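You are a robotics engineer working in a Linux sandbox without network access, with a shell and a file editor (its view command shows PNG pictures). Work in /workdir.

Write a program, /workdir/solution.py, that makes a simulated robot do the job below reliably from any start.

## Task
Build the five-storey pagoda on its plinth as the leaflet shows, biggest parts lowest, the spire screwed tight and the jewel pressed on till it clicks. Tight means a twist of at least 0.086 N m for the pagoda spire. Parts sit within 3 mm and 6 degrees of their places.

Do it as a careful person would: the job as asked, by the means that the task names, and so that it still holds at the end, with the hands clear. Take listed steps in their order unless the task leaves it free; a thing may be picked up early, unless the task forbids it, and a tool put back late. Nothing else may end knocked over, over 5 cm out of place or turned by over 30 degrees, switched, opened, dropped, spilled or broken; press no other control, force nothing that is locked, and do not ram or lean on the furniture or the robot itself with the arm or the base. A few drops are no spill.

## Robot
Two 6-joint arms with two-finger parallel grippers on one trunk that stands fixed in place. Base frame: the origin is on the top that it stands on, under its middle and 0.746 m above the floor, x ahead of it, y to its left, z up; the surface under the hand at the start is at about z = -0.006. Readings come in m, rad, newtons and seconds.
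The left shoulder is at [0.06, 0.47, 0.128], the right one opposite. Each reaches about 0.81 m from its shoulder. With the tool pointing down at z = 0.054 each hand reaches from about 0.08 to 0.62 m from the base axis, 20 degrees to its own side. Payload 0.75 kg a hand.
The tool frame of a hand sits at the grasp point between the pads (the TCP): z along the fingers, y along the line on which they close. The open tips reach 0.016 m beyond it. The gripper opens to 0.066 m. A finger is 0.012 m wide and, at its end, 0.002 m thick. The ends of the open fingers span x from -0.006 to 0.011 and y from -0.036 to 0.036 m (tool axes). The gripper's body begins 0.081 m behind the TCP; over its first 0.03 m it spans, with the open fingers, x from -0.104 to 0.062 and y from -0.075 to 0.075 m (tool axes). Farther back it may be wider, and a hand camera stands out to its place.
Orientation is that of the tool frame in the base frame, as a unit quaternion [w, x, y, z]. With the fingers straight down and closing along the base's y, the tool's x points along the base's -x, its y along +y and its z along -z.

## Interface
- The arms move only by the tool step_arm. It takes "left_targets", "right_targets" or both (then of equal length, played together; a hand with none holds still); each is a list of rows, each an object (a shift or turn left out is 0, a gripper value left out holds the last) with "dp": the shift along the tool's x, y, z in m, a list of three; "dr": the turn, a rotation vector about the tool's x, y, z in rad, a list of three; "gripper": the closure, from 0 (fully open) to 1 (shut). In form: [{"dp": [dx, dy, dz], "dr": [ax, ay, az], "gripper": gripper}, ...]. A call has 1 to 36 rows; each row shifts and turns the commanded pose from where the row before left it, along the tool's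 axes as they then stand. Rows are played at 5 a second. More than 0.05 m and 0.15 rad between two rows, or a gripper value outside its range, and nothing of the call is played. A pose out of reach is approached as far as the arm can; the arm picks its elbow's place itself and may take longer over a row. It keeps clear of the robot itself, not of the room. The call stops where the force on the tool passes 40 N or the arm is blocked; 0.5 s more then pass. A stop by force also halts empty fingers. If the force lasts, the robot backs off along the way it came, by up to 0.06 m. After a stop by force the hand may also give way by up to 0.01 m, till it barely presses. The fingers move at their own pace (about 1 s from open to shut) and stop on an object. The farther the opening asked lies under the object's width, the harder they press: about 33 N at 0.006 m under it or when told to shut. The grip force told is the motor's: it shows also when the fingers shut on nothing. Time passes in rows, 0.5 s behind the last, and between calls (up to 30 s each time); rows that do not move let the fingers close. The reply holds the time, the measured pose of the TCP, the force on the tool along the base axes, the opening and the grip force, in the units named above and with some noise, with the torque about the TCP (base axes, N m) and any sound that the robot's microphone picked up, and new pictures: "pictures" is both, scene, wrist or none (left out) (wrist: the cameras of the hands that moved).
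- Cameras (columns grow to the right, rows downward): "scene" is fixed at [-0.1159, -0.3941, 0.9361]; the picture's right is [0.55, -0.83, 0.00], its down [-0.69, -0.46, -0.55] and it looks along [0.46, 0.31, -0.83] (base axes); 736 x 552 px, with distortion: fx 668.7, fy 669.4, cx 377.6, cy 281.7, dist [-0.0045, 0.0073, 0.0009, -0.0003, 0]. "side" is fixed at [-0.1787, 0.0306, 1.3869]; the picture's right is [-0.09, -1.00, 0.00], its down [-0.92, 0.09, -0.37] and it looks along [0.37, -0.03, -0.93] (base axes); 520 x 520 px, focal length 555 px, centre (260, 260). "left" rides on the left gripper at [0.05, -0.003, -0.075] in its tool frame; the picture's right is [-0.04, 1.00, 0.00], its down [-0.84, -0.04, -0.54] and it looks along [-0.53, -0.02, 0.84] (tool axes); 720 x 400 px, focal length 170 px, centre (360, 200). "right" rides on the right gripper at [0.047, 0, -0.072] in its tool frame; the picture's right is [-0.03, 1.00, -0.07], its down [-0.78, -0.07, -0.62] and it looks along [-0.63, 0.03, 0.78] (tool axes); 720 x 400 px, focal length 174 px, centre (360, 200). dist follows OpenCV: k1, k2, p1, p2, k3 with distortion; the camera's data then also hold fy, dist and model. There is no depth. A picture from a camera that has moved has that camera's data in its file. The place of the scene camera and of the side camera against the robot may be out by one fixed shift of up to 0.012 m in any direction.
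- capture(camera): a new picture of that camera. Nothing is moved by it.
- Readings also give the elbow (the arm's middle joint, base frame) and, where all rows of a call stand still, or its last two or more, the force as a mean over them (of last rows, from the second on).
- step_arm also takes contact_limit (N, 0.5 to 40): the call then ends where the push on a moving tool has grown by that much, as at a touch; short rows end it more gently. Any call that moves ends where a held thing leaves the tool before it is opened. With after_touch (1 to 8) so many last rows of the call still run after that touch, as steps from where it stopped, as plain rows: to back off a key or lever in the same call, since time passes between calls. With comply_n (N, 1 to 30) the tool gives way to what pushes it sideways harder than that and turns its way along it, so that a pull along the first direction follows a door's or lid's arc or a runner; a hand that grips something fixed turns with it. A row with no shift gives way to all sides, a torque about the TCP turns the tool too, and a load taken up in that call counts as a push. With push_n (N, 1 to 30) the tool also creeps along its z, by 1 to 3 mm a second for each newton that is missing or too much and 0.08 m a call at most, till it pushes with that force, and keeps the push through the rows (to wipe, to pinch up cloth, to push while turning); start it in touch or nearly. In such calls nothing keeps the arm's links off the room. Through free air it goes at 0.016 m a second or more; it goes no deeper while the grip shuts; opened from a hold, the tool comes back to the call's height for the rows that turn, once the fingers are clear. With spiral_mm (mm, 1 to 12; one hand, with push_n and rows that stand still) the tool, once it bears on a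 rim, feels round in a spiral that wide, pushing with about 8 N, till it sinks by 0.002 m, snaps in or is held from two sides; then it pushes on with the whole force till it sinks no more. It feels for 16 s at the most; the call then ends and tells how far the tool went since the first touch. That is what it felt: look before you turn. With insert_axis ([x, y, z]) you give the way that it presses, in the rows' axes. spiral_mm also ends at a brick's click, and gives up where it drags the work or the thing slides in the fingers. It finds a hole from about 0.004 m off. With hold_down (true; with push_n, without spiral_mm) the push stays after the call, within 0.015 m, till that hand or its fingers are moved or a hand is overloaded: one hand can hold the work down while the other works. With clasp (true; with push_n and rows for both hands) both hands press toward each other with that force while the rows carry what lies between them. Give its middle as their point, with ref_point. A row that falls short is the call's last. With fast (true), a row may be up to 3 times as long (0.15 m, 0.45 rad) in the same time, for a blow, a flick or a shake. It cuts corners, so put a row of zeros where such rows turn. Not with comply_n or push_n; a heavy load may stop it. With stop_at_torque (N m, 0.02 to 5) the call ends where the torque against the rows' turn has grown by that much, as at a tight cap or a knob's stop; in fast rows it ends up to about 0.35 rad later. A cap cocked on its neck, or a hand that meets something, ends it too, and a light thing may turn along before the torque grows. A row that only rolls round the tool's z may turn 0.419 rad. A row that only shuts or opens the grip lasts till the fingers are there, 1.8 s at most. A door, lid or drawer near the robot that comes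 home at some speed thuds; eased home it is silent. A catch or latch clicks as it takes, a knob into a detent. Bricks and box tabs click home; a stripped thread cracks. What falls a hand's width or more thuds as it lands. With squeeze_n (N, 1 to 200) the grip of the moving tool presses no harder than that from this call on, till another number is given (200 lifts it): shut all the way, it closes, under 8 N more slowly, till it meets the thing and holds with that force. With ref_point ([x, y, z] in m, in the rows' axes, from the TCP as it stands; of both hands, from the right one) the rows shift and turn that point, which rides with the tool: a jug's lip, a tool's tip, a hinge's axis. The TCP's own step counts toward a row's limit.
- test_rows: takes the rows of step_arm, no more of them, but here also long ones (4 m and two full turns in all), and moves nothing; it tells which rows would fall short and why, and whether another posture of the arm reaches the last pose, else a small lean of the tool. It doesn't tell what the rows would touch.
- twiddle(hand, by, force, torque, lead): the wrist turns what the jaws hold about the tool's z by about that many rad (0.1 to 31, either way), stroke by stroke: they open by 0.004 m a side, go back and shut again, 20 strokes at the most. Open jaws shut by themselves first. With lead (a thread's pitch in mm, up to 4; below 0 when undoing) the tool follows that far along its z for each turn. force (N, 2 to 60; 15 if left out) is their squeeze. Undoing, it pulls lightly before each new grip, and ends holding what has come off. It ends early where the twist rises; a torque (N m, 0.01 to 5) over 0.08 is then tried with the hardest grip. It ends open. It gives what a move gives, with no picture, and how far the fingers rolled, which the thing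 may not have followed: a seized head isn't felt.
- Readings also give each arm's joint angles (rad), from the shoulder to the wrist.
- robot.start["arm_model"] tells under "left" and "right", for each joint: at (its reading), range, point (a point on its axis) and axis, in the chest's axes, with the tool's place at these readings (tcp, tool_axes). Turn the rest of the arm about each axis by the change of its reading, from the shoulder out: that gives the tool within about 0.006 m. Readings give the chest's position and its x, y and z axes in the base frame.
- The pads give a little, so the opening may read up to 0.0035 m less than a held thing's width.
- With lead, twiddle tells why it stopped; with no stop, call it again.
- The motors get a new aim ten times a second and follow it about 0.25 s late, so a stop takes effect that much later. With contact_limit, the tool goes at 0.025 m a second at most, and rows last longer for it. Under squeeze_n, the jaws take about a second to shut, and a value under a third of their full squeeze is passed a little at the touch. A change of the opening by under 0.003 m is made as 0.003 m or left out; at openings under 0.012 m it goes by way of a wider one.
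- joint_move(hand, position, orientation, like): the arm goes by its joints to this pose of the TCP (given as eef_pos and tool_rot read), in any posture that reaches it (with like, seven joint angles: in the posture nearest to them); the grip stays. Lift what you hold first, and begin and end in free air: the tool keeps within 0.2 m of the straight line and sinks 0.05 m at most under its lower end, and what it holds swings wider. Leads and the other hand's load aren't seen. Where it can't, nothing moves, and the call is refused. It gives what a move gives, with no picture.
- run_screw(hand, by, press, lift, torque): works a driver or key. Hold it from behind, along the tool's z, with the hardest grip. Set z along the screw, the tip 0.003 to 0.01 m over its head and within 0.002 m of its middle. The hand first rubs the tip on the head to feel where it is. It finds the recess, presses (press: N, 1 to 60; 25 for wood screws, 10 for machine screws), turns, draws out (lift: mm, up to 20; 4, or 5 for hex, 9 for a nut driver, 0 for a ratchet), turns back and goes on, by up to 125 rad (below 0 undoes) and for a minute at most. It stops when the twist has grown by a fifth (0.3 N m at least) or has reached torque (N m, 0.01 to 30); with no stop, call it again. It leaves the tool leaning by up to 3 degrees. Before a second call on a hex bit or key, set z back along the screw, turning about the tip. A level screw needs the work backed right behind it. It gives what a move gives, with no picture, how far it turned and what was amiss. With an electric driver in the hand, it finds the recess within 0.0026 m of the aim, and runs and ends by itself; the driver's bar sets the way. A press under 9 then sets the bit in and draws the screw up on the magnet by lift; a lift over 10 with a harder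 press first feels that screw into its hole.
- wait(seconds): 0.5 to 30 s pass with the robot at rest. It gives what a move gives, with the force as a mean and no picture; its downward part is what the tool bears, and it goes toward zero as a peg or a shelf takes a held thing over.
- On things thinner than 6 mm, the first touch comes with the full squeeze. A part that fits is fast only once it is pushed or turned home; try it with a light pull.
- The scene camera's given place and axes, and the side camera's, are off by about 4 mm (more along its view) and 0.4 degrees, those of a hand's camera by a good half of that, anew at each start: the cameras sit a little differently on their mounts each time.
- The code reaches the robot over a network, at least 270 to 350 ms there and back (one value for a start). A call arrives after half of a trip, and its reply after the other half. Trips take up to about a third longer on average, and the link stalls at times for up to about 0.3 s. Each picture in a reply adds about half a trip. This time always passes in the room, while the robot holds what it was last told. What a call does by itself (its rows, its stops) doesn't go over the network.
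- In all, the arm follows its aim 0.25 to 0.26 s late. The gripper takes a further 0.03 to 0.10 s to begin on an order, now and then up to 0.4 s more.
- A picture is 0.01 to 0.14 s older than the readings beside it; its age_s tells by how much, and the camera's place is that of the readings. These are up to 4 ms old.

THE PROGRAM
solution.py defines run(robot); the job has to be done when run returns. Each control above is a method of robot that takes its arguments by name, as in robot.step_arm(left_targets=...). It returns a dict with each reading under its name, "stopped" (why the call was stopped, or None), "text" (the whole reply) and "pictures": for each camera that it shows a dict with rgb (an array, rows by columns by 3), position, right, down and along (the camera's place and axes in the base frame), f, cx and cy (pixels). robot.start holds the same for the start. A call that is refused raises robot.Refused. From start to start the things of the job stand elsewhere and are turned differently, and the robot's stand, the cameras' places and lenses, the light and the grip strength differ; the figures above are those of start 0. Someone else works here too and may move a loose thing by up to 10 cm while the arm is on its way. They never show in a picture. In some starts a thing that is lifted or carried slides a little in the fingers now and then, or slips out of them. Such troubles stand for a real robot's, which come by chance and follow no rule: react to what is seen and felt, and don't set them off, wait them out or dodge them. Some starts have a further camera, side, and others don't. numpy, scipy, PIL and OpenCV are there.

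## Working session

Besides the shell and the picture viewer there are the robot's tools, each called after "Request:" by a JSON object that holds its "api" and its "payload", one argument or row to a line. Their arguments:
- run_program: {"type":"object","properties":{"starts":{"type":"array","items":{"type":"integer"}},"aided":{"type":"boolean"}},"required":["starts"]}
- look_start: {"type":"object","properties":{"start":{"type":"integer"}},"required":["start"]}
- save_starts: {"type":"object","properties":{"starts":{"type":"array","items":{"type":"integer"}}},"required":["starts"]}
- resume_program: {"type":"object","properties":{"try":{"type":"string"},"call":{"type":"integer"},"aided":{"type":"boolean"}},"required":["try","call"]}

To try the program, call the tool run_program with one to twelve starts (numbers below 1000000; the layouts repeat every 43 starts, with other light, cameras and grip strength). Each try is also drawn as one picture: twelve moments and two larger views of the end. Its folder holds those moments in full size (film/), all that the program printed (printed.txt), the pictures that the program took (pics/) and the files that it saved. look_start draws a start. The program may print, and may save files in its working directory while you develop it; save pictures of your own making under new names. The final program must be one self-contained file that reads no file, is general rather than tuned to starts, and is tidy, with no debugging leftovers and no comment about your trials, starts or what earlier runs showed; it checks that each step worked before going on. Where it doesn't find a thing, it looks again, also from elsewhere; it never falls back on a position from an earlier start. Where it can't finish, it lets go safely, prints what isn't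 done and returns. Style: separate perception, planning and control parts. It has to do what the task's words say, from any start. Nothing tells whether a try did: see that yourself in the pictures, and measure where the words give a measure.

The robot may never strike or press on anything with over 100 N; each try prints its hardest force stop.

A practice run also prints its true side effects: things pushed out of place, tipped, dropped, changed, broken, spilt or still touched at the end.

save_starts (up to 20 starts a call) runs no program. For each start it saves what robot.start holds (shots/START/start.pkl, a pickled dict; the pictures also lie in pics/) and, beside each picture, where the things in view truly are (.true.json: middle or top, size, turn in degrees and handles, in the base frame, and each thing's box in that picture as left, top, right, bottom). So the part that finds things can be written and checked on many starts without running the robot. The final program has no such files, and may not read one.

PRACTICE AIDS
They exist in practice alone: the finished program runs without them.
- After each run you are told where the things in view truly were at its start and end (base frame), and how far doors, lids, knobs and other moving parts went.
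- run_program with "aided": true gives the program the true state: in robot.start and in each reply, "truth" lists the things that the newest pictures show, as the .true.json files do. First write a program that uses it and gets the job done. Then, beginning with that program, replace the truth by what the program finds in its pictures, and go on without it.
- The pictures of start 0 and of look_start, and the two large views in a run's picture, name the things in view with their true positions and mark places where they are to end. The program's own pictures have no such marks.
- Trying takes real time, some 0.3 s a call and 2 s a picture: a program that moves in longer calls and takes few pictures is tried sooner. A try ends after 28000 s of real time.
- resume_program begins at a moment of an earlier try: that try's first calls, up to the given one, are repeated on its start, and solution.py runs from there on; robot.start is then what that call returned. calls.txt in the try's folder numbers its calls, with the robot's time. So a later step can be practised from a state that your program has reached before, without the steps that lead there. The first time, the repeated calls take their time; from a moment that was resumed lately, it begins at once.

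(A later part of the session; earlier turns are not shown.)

View /workdir/view/s1.png

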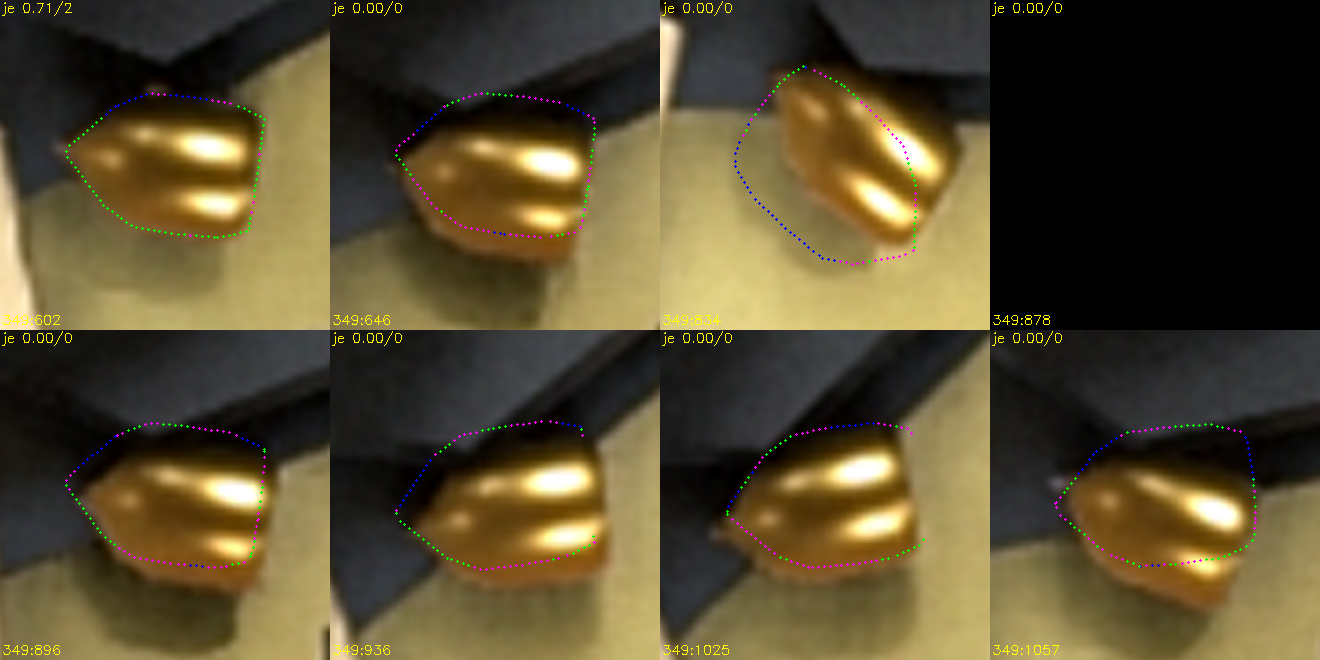

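View /workdir/view/s.png

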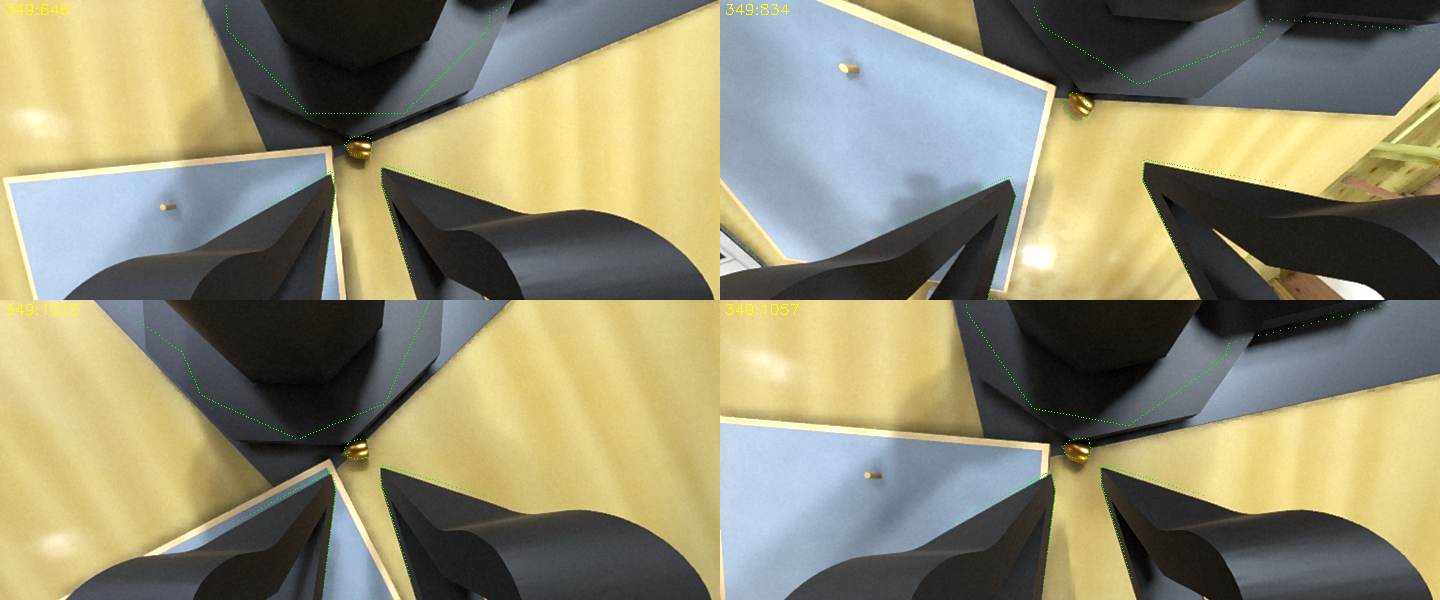

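```bash
cd /workdir && wc -l src/*.py && ls runs | tail -20
```

```text
   110 src/00_geometry.py
   188 src/10_shapes.py
   178 src/20_vision.py
    68 src/25_arm.py
   267 src/30_estimate.py
   253 src/35_sight.py
   131 src/40_plan.py
   212 src/45_grips.py
   272 src/50_control.py
   496 src/60_job.py
  2175 total
040_start67
040_start71
040_start73
040_start75
040_start77
040_start78
040_start83
040_start85
046_start315
046_start329
046_start349
046_start350
046_start352
046_start353
046_start370
046_start379
046_start384
046_start388
046_start391
046_start399
```

```bash
cd /workdir && cat src/35_sight.py src/20_vision.py
```

```text
# ======================================================================================================
# Perception: following and finding the parts in the hand cameras' pictures
# ======================================================================================================

FINGER_COLOUR, STONE_COLOUR = np.array([30.4, 28.7, 26.8]), np.array([146.0, 146.0, 146.0])
GOOD_FIT = 0.65

Finding = namedtuple("Finding", "merit part fit")


def lattice(count):
    """Points that fill the square from -1 to 1."""
    return np.array(list(itertools.product(np.linspace(-1, 1, count), repeat=2)))


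def resting_poses(part, tumbled):
    """The ways in which a part can rest on a level surface, with its middle over the origin."""
    turns = [turn(Z * yaw * DEG) for yaw in range(0, 1 if part.round else 90, 10)]
    slopes = (90,) if part.round else (90, 122) if tumbled and part.kind == "storey" else ()
    turns += [turn(Z * yaw * DEG) @ turn(Y * slope * DEG) for yaw, slope in box(range(0, 360, 15), slopes)]
    return [frame(rotation, [*-(rotation @ part.shape.middle)[:2], -(part.shape.points @ rotation[2]).min()])
            for rotation in turns]


class Sight:
    """One picture of a hand camera, read against the estimate as it stands."""

    def __init__(self, estimate, hand, picture):
        self.estimate, self.hand, self.picture = estimate, hand, picture
        self.seen = {}

    def things(self, but=()):
        """What stands in front of the camera, as (shape, pose) in its axes."""
        estimate, back = self.estimate, inverse(self.estimate.camera(self.hand))
        return ([(make_fingers(estimate.gaps[hand]), back @ estimate.tool(hand)) for hand in HANDS]
                + [(shape, back @ pose) for shape, pose in estimate.fixtures.values()]
                + [(part.shape, back @ estimate.pose(part) @ estimate.sized)
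                   for part in estimate.known() if part not in but])

    def colours_of(self, material, things=None):
        """The colours of the pixels that should show some material."""
        pixels = (lattice(240) + 1) / 2 * (self.picture.size - 1)
        shown = (self.picture.cast(things or self.things(), pixels)[1] == material).reshape(240, 240)
        return self.picture.colours(pixels.reshape(240, 240, 2))[binary_erosion(shown, iterations=1 if things else 2)]

    def fit_fingers(self):
        """Learns from the fingers' outline how the camera sits on the hand."""
        estimate, key = self.estimate, (self.hand, "mount")
        slopes = -adjoint(estimate.values[key]) @ estimate.filter.select(key)
        fit = self.picture.fit(make_fingers(estimate.gaps[self.hand]), inverse(estimate.values[key]),
                               2 * estimate.filter.doubt(slopes) + spread(0.5, 0.05))
        if fit and fit.quality > GOOD_FIT:
            estimate.filter.update(slopes, *estimate.weigh(fit, slopes, spread(0.3, 0.2))[:2])

    def fit(self, part, start, doubt, others):
        fit = self.picture.fit(part.shape, start, doubt, others, self.estimate.scale)
        if fit and 0.4 < fit.quality < 0.8:
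            fit = self.picture.fit(part.shape, fit.pose, doubt, others, self.estimate.scale)
        return fit if fit and fit.quality > GOOD_FIT and fit.count > (20 if part is JEWEL else 45) else None

    def right_way_round(self, part, fit):
        """For a part whose ends look much alike: the fit, or its reverse if the views so far speak for that."""
        estimate, middle = self.estimate, shift(0.9 * part.shape.middle)
        reverse = self.fit(part, fit.pose @ middle @ spin(X * np.pi) @ inverse(middle),
                           adjoint(middle) @ spread(2, 5) @ adjoint(middle).T, self.things([part]))
        estimate.conviction[part] += fit.quality - (reverse.quality if reverse else 0.55)
        if estimate.conviction[part] > -0.08:
            return fit
        estimate.locate(part, estimate.camera(self.hand) @ reverse.pose)
        return reverse

    def absorb(self, part, fit, may_have_moved=True):
        """Feeds the filter with a fit. A fit far off the estimate is dropped, or shows a move."""
        estimate = self.estimate
        if part is JEWEL and part in estimate.loose():
            fit = self.right_way_round(part, fit)
        expected, slopes = estimate.sighting(self.hand, part)
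        gap = inverse(expected) @ fit.pose
        back = adjoint(frame(gap[:3, :3]))
        information = back @ fit.information @ back.T
        fit = fit._replace(information=information, pull=back @ fit.pull + information @ untwist(gap))
        to_camera = inverse(fit.pose)[:3, 3]
        blur = (0.1 * MM + 0.0012 * norm(to_camera)) * (1.5 if part.round else 1)
        lean = blur / part.shape.radius / DEG
        about_middle = adjoint(shift(part.shape.middle))
        noise = about_middle @ spread(blur / MM, [lean, lean, 90 if part.round else lean]) @ about_middle.T
        noise[:3, :3] += np.outer(to_camera, to_camera) * (blur / part.shape.radius) ** 2
        information, pull, surprise = estimate.weigh(fit, slopes, noise)
        if surprise > 30:
            if fit.quality < 0.7 or not may_have_moved:
                return
            estimate.unsettle(part)
            slopes = estimate.sighting(self.hand, part)[1]
        estimate.filter.update(slopes, information, pull)
        self.seen[part] = fit.quality, surprise

    def follow(self, part, may_have_moved):
        """Looks for a part where it is expected."""
        expected, slopes = self.estimate.sighting(self.hand, part)
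        middle = apply(expected, part.shape.middle)
        if (norm(middle) > min(0.45, 0.1 + 10 * part.shape.radius)
                or not self.picture.contains(self.picture.project(middle))):
            return
        others, about_middle = self.things([part]), adjoint(shift(part.shape.middle))
        for slack in [spread(0.7, 1.5), spread(4, 10)][:1 + may_have_moved]:
            doubt = 2 * self.estimate.filter.doubt(slopes) + about_middle @ slack @ about_middle.T
            fit = self.fit(part, expected, doubt, others)
            if fit:
                self.absorb(part, fit, may_have_moved)
                return

    def follow_all(self, focus=()):
        eye = self.estimate.camera(self.hand)[:3, 3]
        for part in sorted(self.estimate.known(),
                           key=lambda part: norm(self.estimate.pose(part)[:3, 3] - eye) / part.shape.radius):
            self.follow(part, part in focus)

    def misses_tower(self):
        """Whether the tower's top should show well, and yet neither the tower's edges nor its red are there."""
        tower = self.estimate.tower
        expected = self.estimate.sighting(self.hand, tower[-1])[0]
        if set(tower) & set(self.seen) or self.picture.exposure(tower[-1].bulk, expected, self.things(tower)) < 0.6:
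            return False
        reds = likeness(self.colours_of(RED, [(tower[-1].shape, expected @ self.estimate.sized)]), 0)[:, RED]
        return reds.sum() <= 0.15 * len(reds)

    def ground_view(self, height, but=()):
        """The picture laid onto the ground cells at some height: their colours, and which of them it shows
        with no known thing in the way."""
        camera = self.estimate.camera(self.hand)
        places = np.dstack([GROUND, np.full(GROUND.shape[:2], height)])
        seen = apply(inverse(camera), places)
        pixels = self.picture.project(seen)
        free = (self.picture.contains(pixels, 2) & (seen[..., 2] > 0.02)
                & (norm(GROUND - camera[:2, 3], axis=2) < min(0.3, 1.3 * (camera[2, 3] - height))))
        free[free] = np.isinf(self.picture.cast(self.things(but), pixels[free])[0])
        return self.picture.colours(pixels), binary_erosion(free, iterations=2)

    def map_boards(self):
        colours, free = self.ground_view(self.estimate.table + BOARD_HEIGHT)
        self.estimate.felt[free] = likeness(colours[free], 0)[:, FELT] > 0.5

    def table_warmths(self):
        colours, free = self.ground_view(self.estimate.table)
        suits = likeness(colours[free], 0)
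        return warmth_of(colours[free][suits[:, [RED, FELT, PAPER, ROBOT]].max(1, initial=0) < 0.3])

    def spots(self, part, but=()):
        """Places that look like this kind of part and that no known thing explains, best first."""
        height = self.level_of(part) + (0.005 if part.round else 0.02)
        colours, free = self.ground_view(height, but)
        suits = likeness(colours[free], self.picture.table_warmth)

        def share(material, blur):
            image = np.zeros(free.shape, np.float32)
            image[free] = suits[:, material]
            return gaussian_filter(image, blur / GROUND_CELL)

        if part is PLINTH:
            response = 1.5 * (1.4 * share(STONE, 0.027) - 0.9 * share(STONE, 0.009)) * share(WOOD, 0.009)
        else:
            response = share(BRASS if part.round else RED, 0.0045 if part is JEWEL else 0.014)
        peaks = (response == maximum_filter(response, 13)) & (response > 0.12)
        return [np.r_[place, height] for place in GROUND[peaks][np.argsort(-response[peaks])][:8]]

    def level_of(self, part):
        """About how high a part's foot is: in the tower, or else on the table or on a board."""
        if part in self.estimate.tower:
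            return self.estimate.pose(part)[2, 3]
        return self.estimate.table + (0 if part is PLINTH else 0.6 * BOARD_HEIGHT)

    def match(self, part, pose, others, reach):
        """Slides a part's silhouette over the picture to where its colours suit best: (score, pose there)."""
        picture, back = self.picture, inverse(self.estimate.camera(self.hand))
        seen = back @ pose @ self.estimate.sized
        corners = picture.project(apply(seen, part.bulk.points))
        pixels = corners.min(0) + (lattice(24) + 1) / 2 * np.ptp(corners, axis=0)
        material = picture.cast([(part.shape, seen)], pixels)[1]
        shown = (material != ROOM) & picture.contains(pixels) & np.isinf(picture.cast(others, pixels)[0])
        slides = np.c_[lattice(15), np.zeros(225)] * reach
        middles = picture.project(apply(back, apply(pose, part.shape.middle) + slides))
        suits = picture.suits_at(pixels[shown] + (middles - middles[112])[:, None], material[shown])
        weights = np.where(np.isin(material[shown], (TILE, STONE)), 0.25, 1)
        scores = (suits - 0.4) @ weights * np.prod(np.ptp(corners, axis=0))
        return scores.max(), shift(slides[scores.argmax()]) @ pose

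    def recognise(self, spot, parts, but=()):
        """Which of the parts lies at a spot: a finding, or None."""
        estimate, others = self.estimate, self.things(but)
        camera, camera_slopes = estimate.pose_and_slopes((self.hand, "mount"))
        level, findings = self.level_of(parts[0]), []
        for part in parts:
            matches = [(0, shift([*spot[:2], level]) @ pose) for pose in resting_poses(part, len(parts) == 1)]
            for reach, kept in (0.032 if part is SPIRE else 0.012, 8), (0.004, 6 if part is JEWEL else 2):
                matches = sorted((self.match(part, pose, others[:2], reach) for _, pose in matches),
                                 key=lambda entry: -entry[0])[:kept]
            for score, pose in matches:
                start, back = inverse(camera) @ pose, adjoint(frame(pose[:3, :3].T, part.shape.middle))
                if score <= 0 or self.picture.exposure(part.bulk, start, others) < (0.5 if part is PLINTH else 0.8):
                    continue
                doubt = (back @ spread(4, [6, 6, 10]) @ back.T
                         + estimate.filter.doubt(adjoint(inverse(start)) @ camera_slopes) / 4)
                fit = self.fit(part, start, doubt, others)
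                if fit:
                    found = camera @ fit.pose
                    lowest = apply(found @ estimate.sized, part.shape.points)[:, 2].min()
                    foot = (lowest + found[2, 3]) / 2 if found[2, 2] > 0.9 else lowest
                    off = (foot - level) / (0.004 + np.sqrt(np.trace(doubt[:3, :3]) - 3 * 0.004 ** 2))
                    findings.append(Finding(fit.quality - 0.02 * off ** 2, part, fit))
        if not findings:
            return None
        kind = max(findings, key=lambda finding: finding.fit.count * (finding.fit.quality - 0.5)).part.kind
        best = max((finding for finding in findings if finding.part.kind == kind), key=lambda finding: finding.merit)
        return best if best.merit > (0.64 if best.part is SPIRE else 0.7) else None

    def search(self, parts, doubted=()):
        """Looks for those of some parts, all of one look, that aren't seen yet, at the spots that no other
        known thing explains but the doubted ones."""
        estimate, parts = self.estimate, [part for part in parts if part not in self.seen]
        but = [*parts, *doubted]
        findings = [self.recognise(spot, parts, but) for spot in (self.spots(parts[0], but) if parts else ())]
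        for _, part, fit in sorted(filter(None, findings), key=lambda finding: -finding.merit):
            found = estimate.camera(self.hand) @ fit.pose
            rivals = [other for other in estimate.loose()
                      if norm(estimate.middle(other) - apply(found, part.shape.middle)) < 0.015]
            if part in self.seen or set(rivals) & set(self.seen):
                continue
            for rival in rivals:
                estimate.forget(rival)
            if part in estimate.tower:
                yaw = heading((inverse(found) @ estimate.pose(part))[:, 0])
                fit = self.fit(part, fit.pose @ spin(Z * (yaw - wrap(yaw, np.pi / 2))), spread(1, 1), self.things(but))
            else:
                estimate.locate(part, found)
            if fit:
                self.absorb(part, fit)

    def take_stock(self):
        """Finds the loose storeys and roofs that are new, have been moved, or were taken for others."""
        loose = [part for part in STOREYS + ROOFS if part not in [*self.estimate.tower, *self.estimate.holders]]
        self.search(loose)

    def leaflet_votes(self, stands):
        """How well the picture suits the leaflet at each stand (x, y, yaw): paper inside its rim, none outside."""
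        across, up = np.linspace(-0.19, 0.19, 8), np.linspace(0.15, 0.9, 4)
        marks = np.array(box(across, (0.04, 0.3), (1,)) + box((-0.195, 0.195), up, (1,))
                         + box(across, (-0.06,), (-1,)) + box((-0.23, 0.23), up - 0.1, (-1,)))
        flat = stands[:, :2] @ [[1], [1j]] + np.exp(1j * stands[:, 2:]) * (0.186 * marks[:, 1] + 1j * marks[:, 0])
        heights = self.estimate.table + 0.265 * marks[:, 1].clip(0) + 0 * flat.real
        seen = apply(inverse(self.estimate.camera(self.hand)), np.stack([flat.real, flat.imag, heights], -1))
        pixels = self.picture.project(seen)
        shown = self.picture.contains(pixels) * (1 - self.picture.suits_at(pixels, ROBOT))
        return (shown * (self.picture.suits_at(pixels, PAPER) - 0.45)) @ marks[:, 2]
# ======================================================================================================
# Perception: pictures, colours and the fit of a shape's outline to a picture
# ======================================================================================================

Outline = namedtuple("Outline", "points normals inside outside plainness")
Fit = namedtuple("Fit", "pose information pull quality count")


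def soft(value):
    return 1 / (1 + np.exp(-np.clip(value, -20, 20)))


def warmth_of(colours):
    return np.log(colours + 8) @ np.float32([0.5, 0.5, -1])


def likeness(colours, ground_warmth):
    """How well white-balanced colours suit each material, from 0 to 1, along a new last axis.
    Brass is told by being warmer than the ground behind it."""
    r, g, b = np.moveaxis(np.log(colours + 8), -1, 0)
    tint, warmth = np.abs(r - g) + np.abs(g - b), warmth_of(colours)
    red = soft((r - g - 0.38) * 18) * soft((r - 2 * g + b + 0.05) * 12)
    black = soft((4.4 - np.maximum(r, b)) * 7)
    by_material = {
        RED: red,
        WOOD: soft((warmth - 0.14) * 25) * soft((0.33 - r + g) * 16) * soft((g - 4.1) * 6),
        STONE: soft((0.16 - tint) * 35) * soft((g - 4.2) * 8),
        TILE: soft((0.04 - warmth) * 25) * soft((4.78 - g) * 5),
        BRASS: soft((warmth - ground_warmth - 0.16) * 18) * (1 - red),
        STEEL: soft((0.25 - tint) * 16),
        HOLE: soft((4.6 - r) * 4),
        PAPER: soft((0.16 - tint) * 35) * soft((g - 4.4) * 10),
        FELT: soft((-0.05 - warmth) * 30) * soft((b - 4.2) * 10),
        FINGER: black * soft((0.5 - tint) * 10),
        ROBOT: black,
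        ROOM: soft((np.maximum(r, b) - 3.7) * 8),
    }
    return np.stack([by_material[material] for material in range(ROOM + 1)], -1)


class Picture:
    """A pinhole picture. Poses handed to it are in its camera's axes and may hold a scale."""

    def __init__(self, shot, gains=1.0, table_warmth=0.5):
        self.rgb = shot["rgb"].astype(np.float32) * np.float32(gains)
        self.table_warmth = table_warmth
        self.focal = shot["f"]
        self.centre = np.array([shot["cx"], shot["cy"]]) - 0.5
        self.size = np.array(self.rgb.shape[1::-1])

    def suits(self):
        suits = likeness(self.rgb, self.table_warmth)
        suits[..., BRASS] = np.maximum(suits[..., BRASS], 0.4 * suits[..., WOOD])  # its highlights are pale
        return suits

    def suits_at(self, pixels, materials):
        columns, rows = np.moveaxis(np.clip(pixels + 0.5, 0, self.size - 1).astype(int), -1, 0)
        return self.suits[rows, columns, materials]

    def project(self, points):
        return self.centre + self.focal * points[..., :2] / np.maximum(points[..., 2:], 1e-3)

    def rays(self, pixels):
        pixels = np.atleast_2d(pixels)
        return np.c_[(pixels - self.centre) / self.focal, np.ones(len(pixels))]

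    def contains(self, pixels, margin=0):
        return ((pixels > margin) & (pixels < self.size - 1 - margin)).all(-1)

    def colours(self, pixels):
        pixels = pixels.astype(np.float32)
        return cv2.remap(self.rgb, pixels[..., 0], pixels[..., 1], cv2.INTER_LINEAR,
                         borderMode=cv2.BORDER_REPLICATE)

    def cast(self, things, pixels):
        """Depth and material that each pixel would show of the (shape, pose) things."""
        rays = self.rays(pixels)
        ways = unit(rays)
        depth, material = np.full(len(rays), np.inf), np.full(len(rays), ROOM)
        for shape, pose in things:
            middle = apply(pose, shape.middle)
            near = np.flatnonzero(middle @ middle - (ways @ middle) ** 2 < (1.15 * shape.radius) ** 2)
            if len(near):
                back = np.linalg.inv(pose)
                found, made_of = shape.hit(back[:3, 3], rays[near] @ back[:3, :3].T)
                closer = found < depth[near]
                depth[near[closer]], material[near[closer]] = found[closer], made_of[closer]
        return depth, material

    def exposure(self, shape, pose, others):
        """The share of a shape that is in the picture and not hidden by the others."""
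        points = apply(pose, skin(shape))
        pixels = self.project(points)
        return np.mean(self.contains(pixels) & (self.cast(others, pixels)[0] > points[:, 2]))

    def outline(self, shape, pose, others, spacing=2.0):
        """Points on the visible borders between the shape's materials and whatever lies behind them."""
        facing = shape.planes[:, :3] @ np.linalg.inv(pose)[:3, 3] + shape.planes[:, 3] > 0
        edges = apply(pose, shape.edges)
        chosen = np.flatnonzero((facing[shape.faces[:, 0]] != facing[shape.faces[:, 1]])
                                & (edges[:, :2, 2].min(1) > 0.008))
        first, last, inner = np.moveaxis(edges[chosen], 1, 0)
        run = self.project(last) - self.project(first)
        normals = unit(run[:, ::-1] * [1, -1])
        inward = self.project(0.99 * first + 0.01 * inner) - self.project(first)
        normals *= -np.sign((normals * inward).sum(1))[:, None]
        lengths = np.minimum(norm(run, axis=1), 40 * spacing)
        marks = np.arange(spacing / 2, lengths.sum(), spacing)
        edge = np.searchsorted(np.cumsum(lengths), marks)
        share = ((np.cumsum(lengths)[edge] - marks) / lengths[edge])[:, None]
        points = shape.edges[chosen[edge], 0] * share + shape.edges[chosen[edge], 1] * (1 - share)
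        placed = apply(pose, points)
        shown = self.contains(self.project(placed), 3)
        points, placed, edge = points[shown], placed[shown], edge[shown]
        normals, inside = normals[edge], shape.faces[chosen[edge], 2]
        probes = self.project(placed) + np.array([-0.1, 0.1, -1.8, 1.8])[:, None, None] * normals
        depth, seen = (found.reshape(4, -1) for found in self.cast([(shape, pose), *others], probes.reshape(-1, 2)))
        clear = ((seen[0] == inside) & (seen[2] == inside) & (seen[1] != inside) & (seen[3] == seen[1])
                 & (seen[1] != ROBOT) & (depth[1] > placed[:, 2] - 0.002) & (depth[0] > placed[:, 2] - 0.006))
        plainness = shape.plainness[chosen[edge]] * np.where(np.isin(inside, (WOOD, STEEL)) & (seen[1] == ROOM), 0.4, 1)
        return Outline(points[clear], normals[clear], inside[clear], seen[1, clear], plainness[clear])

    def find_edges(self, pixels, outline, reach):
        """For each outline point: how far along its normal the real edge lies, and how sure that is."""
        steps = np.arange(-np.ceil(reach) - 3, np.ceil(reach) + 3.1, 0.5)
        along = outline.normals[:, None]
        colours = self.colours(pixels[:, None] + steps[:, None] * along)
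        behind = colours[:, -3:].mean(1, keepdims=True)
        ground_warmth = np.clip(warmth_of(behind) * (1 - likeness(behind, 0)[..., RED]), 0.05, self.table_warmth)
        suits, rows = likeness(colours, ground_warmth), np.arange(len(pixels))
        inside, outside = suits[rows, :, outline.inside], suits[rows, :, outline.outside]
        k, roots = np.arange(6, len(steps) - 6), np.sqrt(colours)
        score = (np.sqrt(norm(roots[:, k + 2] - roots[:, k - 2], axis=2))
                 * (inside[:, k - 3] + inside[:, k - 5]) / 2
                 * (1 - 0.4 * (inside[:, k + 3] + inside[:, k + 5])) * (0.1 + 0.9 * outside[:, k + 4]))
        best = (score * np.exp(-0.6 * (steps[k] / reach) ** 2)).argmax(1)
        offsets, window = steps[k[best]], np.arange(-2.5, 2.6, 0.5)
        for _ in range(2):
            colours = self.colours(pixels[:, None] + (offsets[:, None] + window)[..., None] * along)
            before = colours[:, :3].mean(1)
            change = colours[:, -3:].mean(1) - before
            contrast = norm(change, axis=1) + 1e-6
            passed = np.einsum("nkc,nc->nk", colours[:, 2:-2] - before[:, None], change) / contrast[:, None] ** 2
            offsets = offsets + np.clip((0.5 - passed.clip(-0.2, 1.2).mean(1)) * 3.5, -1.5, 1.5)
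        return offsets, np.clip(score[rows, best] / 0.6, 0, 1) ** 2 * np.clip((contrast - 6) / 20, 0, 1)

    def fit(self, shape, start, doubt, others=(), scale=1.0, rounds=9):
        """Moves a shape from the pose `start`, whose covariance is `doubt`, onto its edges in the picture.
        The edges' evidence on a twist from the fitted pose comes back as a Gaussian in information form."""
        sized, stiffness = np.diag([scale, scale, scale, 1]), np.linalg.inv(doubt)
        pose, reach, result = start, None, None
        spacing = np.clip(shape.radius * self.focal / norm(apply(start, shape.middle)) / 14, 0.7, 3)
        for _ in range(rounds):
            outline = self.outline(shape, pose @ sized, others, spacing)
            if len(outline.points) < 12:
                return None
            placed = apply(pose, outline.points * scale)
            lever = np.c_[outline.normals, -(outline.normals * placed[:, :2]).sum(1) / placed[:, 2]]
            lever = (lever * self.focal / placed[:, 2:]) @ pose[:3, :3]
            slopes = np.c_[lever, cross(outline.points * scale, lever)]
            if reach is None:
                reach = np.clip(2.5 * np.sqrt(((slopes @ doubt) * slopes).sum(1).mean()), 2, 12)
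            offsets, sure = self.find_edges(self.project(placed), outline, reach)
            weights = outline.plainness * sure / (1 + (offsets / (0.3 * reach)) ** 2) * spacing / (0.5 * reach) ** 2
            slopes = np.c_[slopes, np.ones(len(slopes))]  # blur widens or narrows an outline as a whole
            full, pull = slopes.T @ (slopes * weights[:, None]), slopes.T @ (weights * offsets)
            blur = full[:6, 6] / (full[6, 6] + 1 / 0.15 ** 2)
            information = full[:6, :6] - np.outer(blur, full[6, :6])
            pull = pull[:6] - blur * pull[6]
            step = np.linalg.solve(information + stiffness, pull + stiffness @ untwist(inverse(pose) @ start))
            pose, moved = pose @ twist(step), slopes[:, :6] @ step
            quality = np.average((np.abs(offsets - moved) < 1) & (sure > 0.15), weights=outline.plainness)
            result = Fit(pose, information, pull - information @ step, quality, len(sure) * spacing)
            if reach <= 2 and np.abs(moved).mean() < 0.15:
                break
            reach = max(2, min(reach, max(0.6 * reach, 3 * np.abs(moved).mean())))
        return result
```

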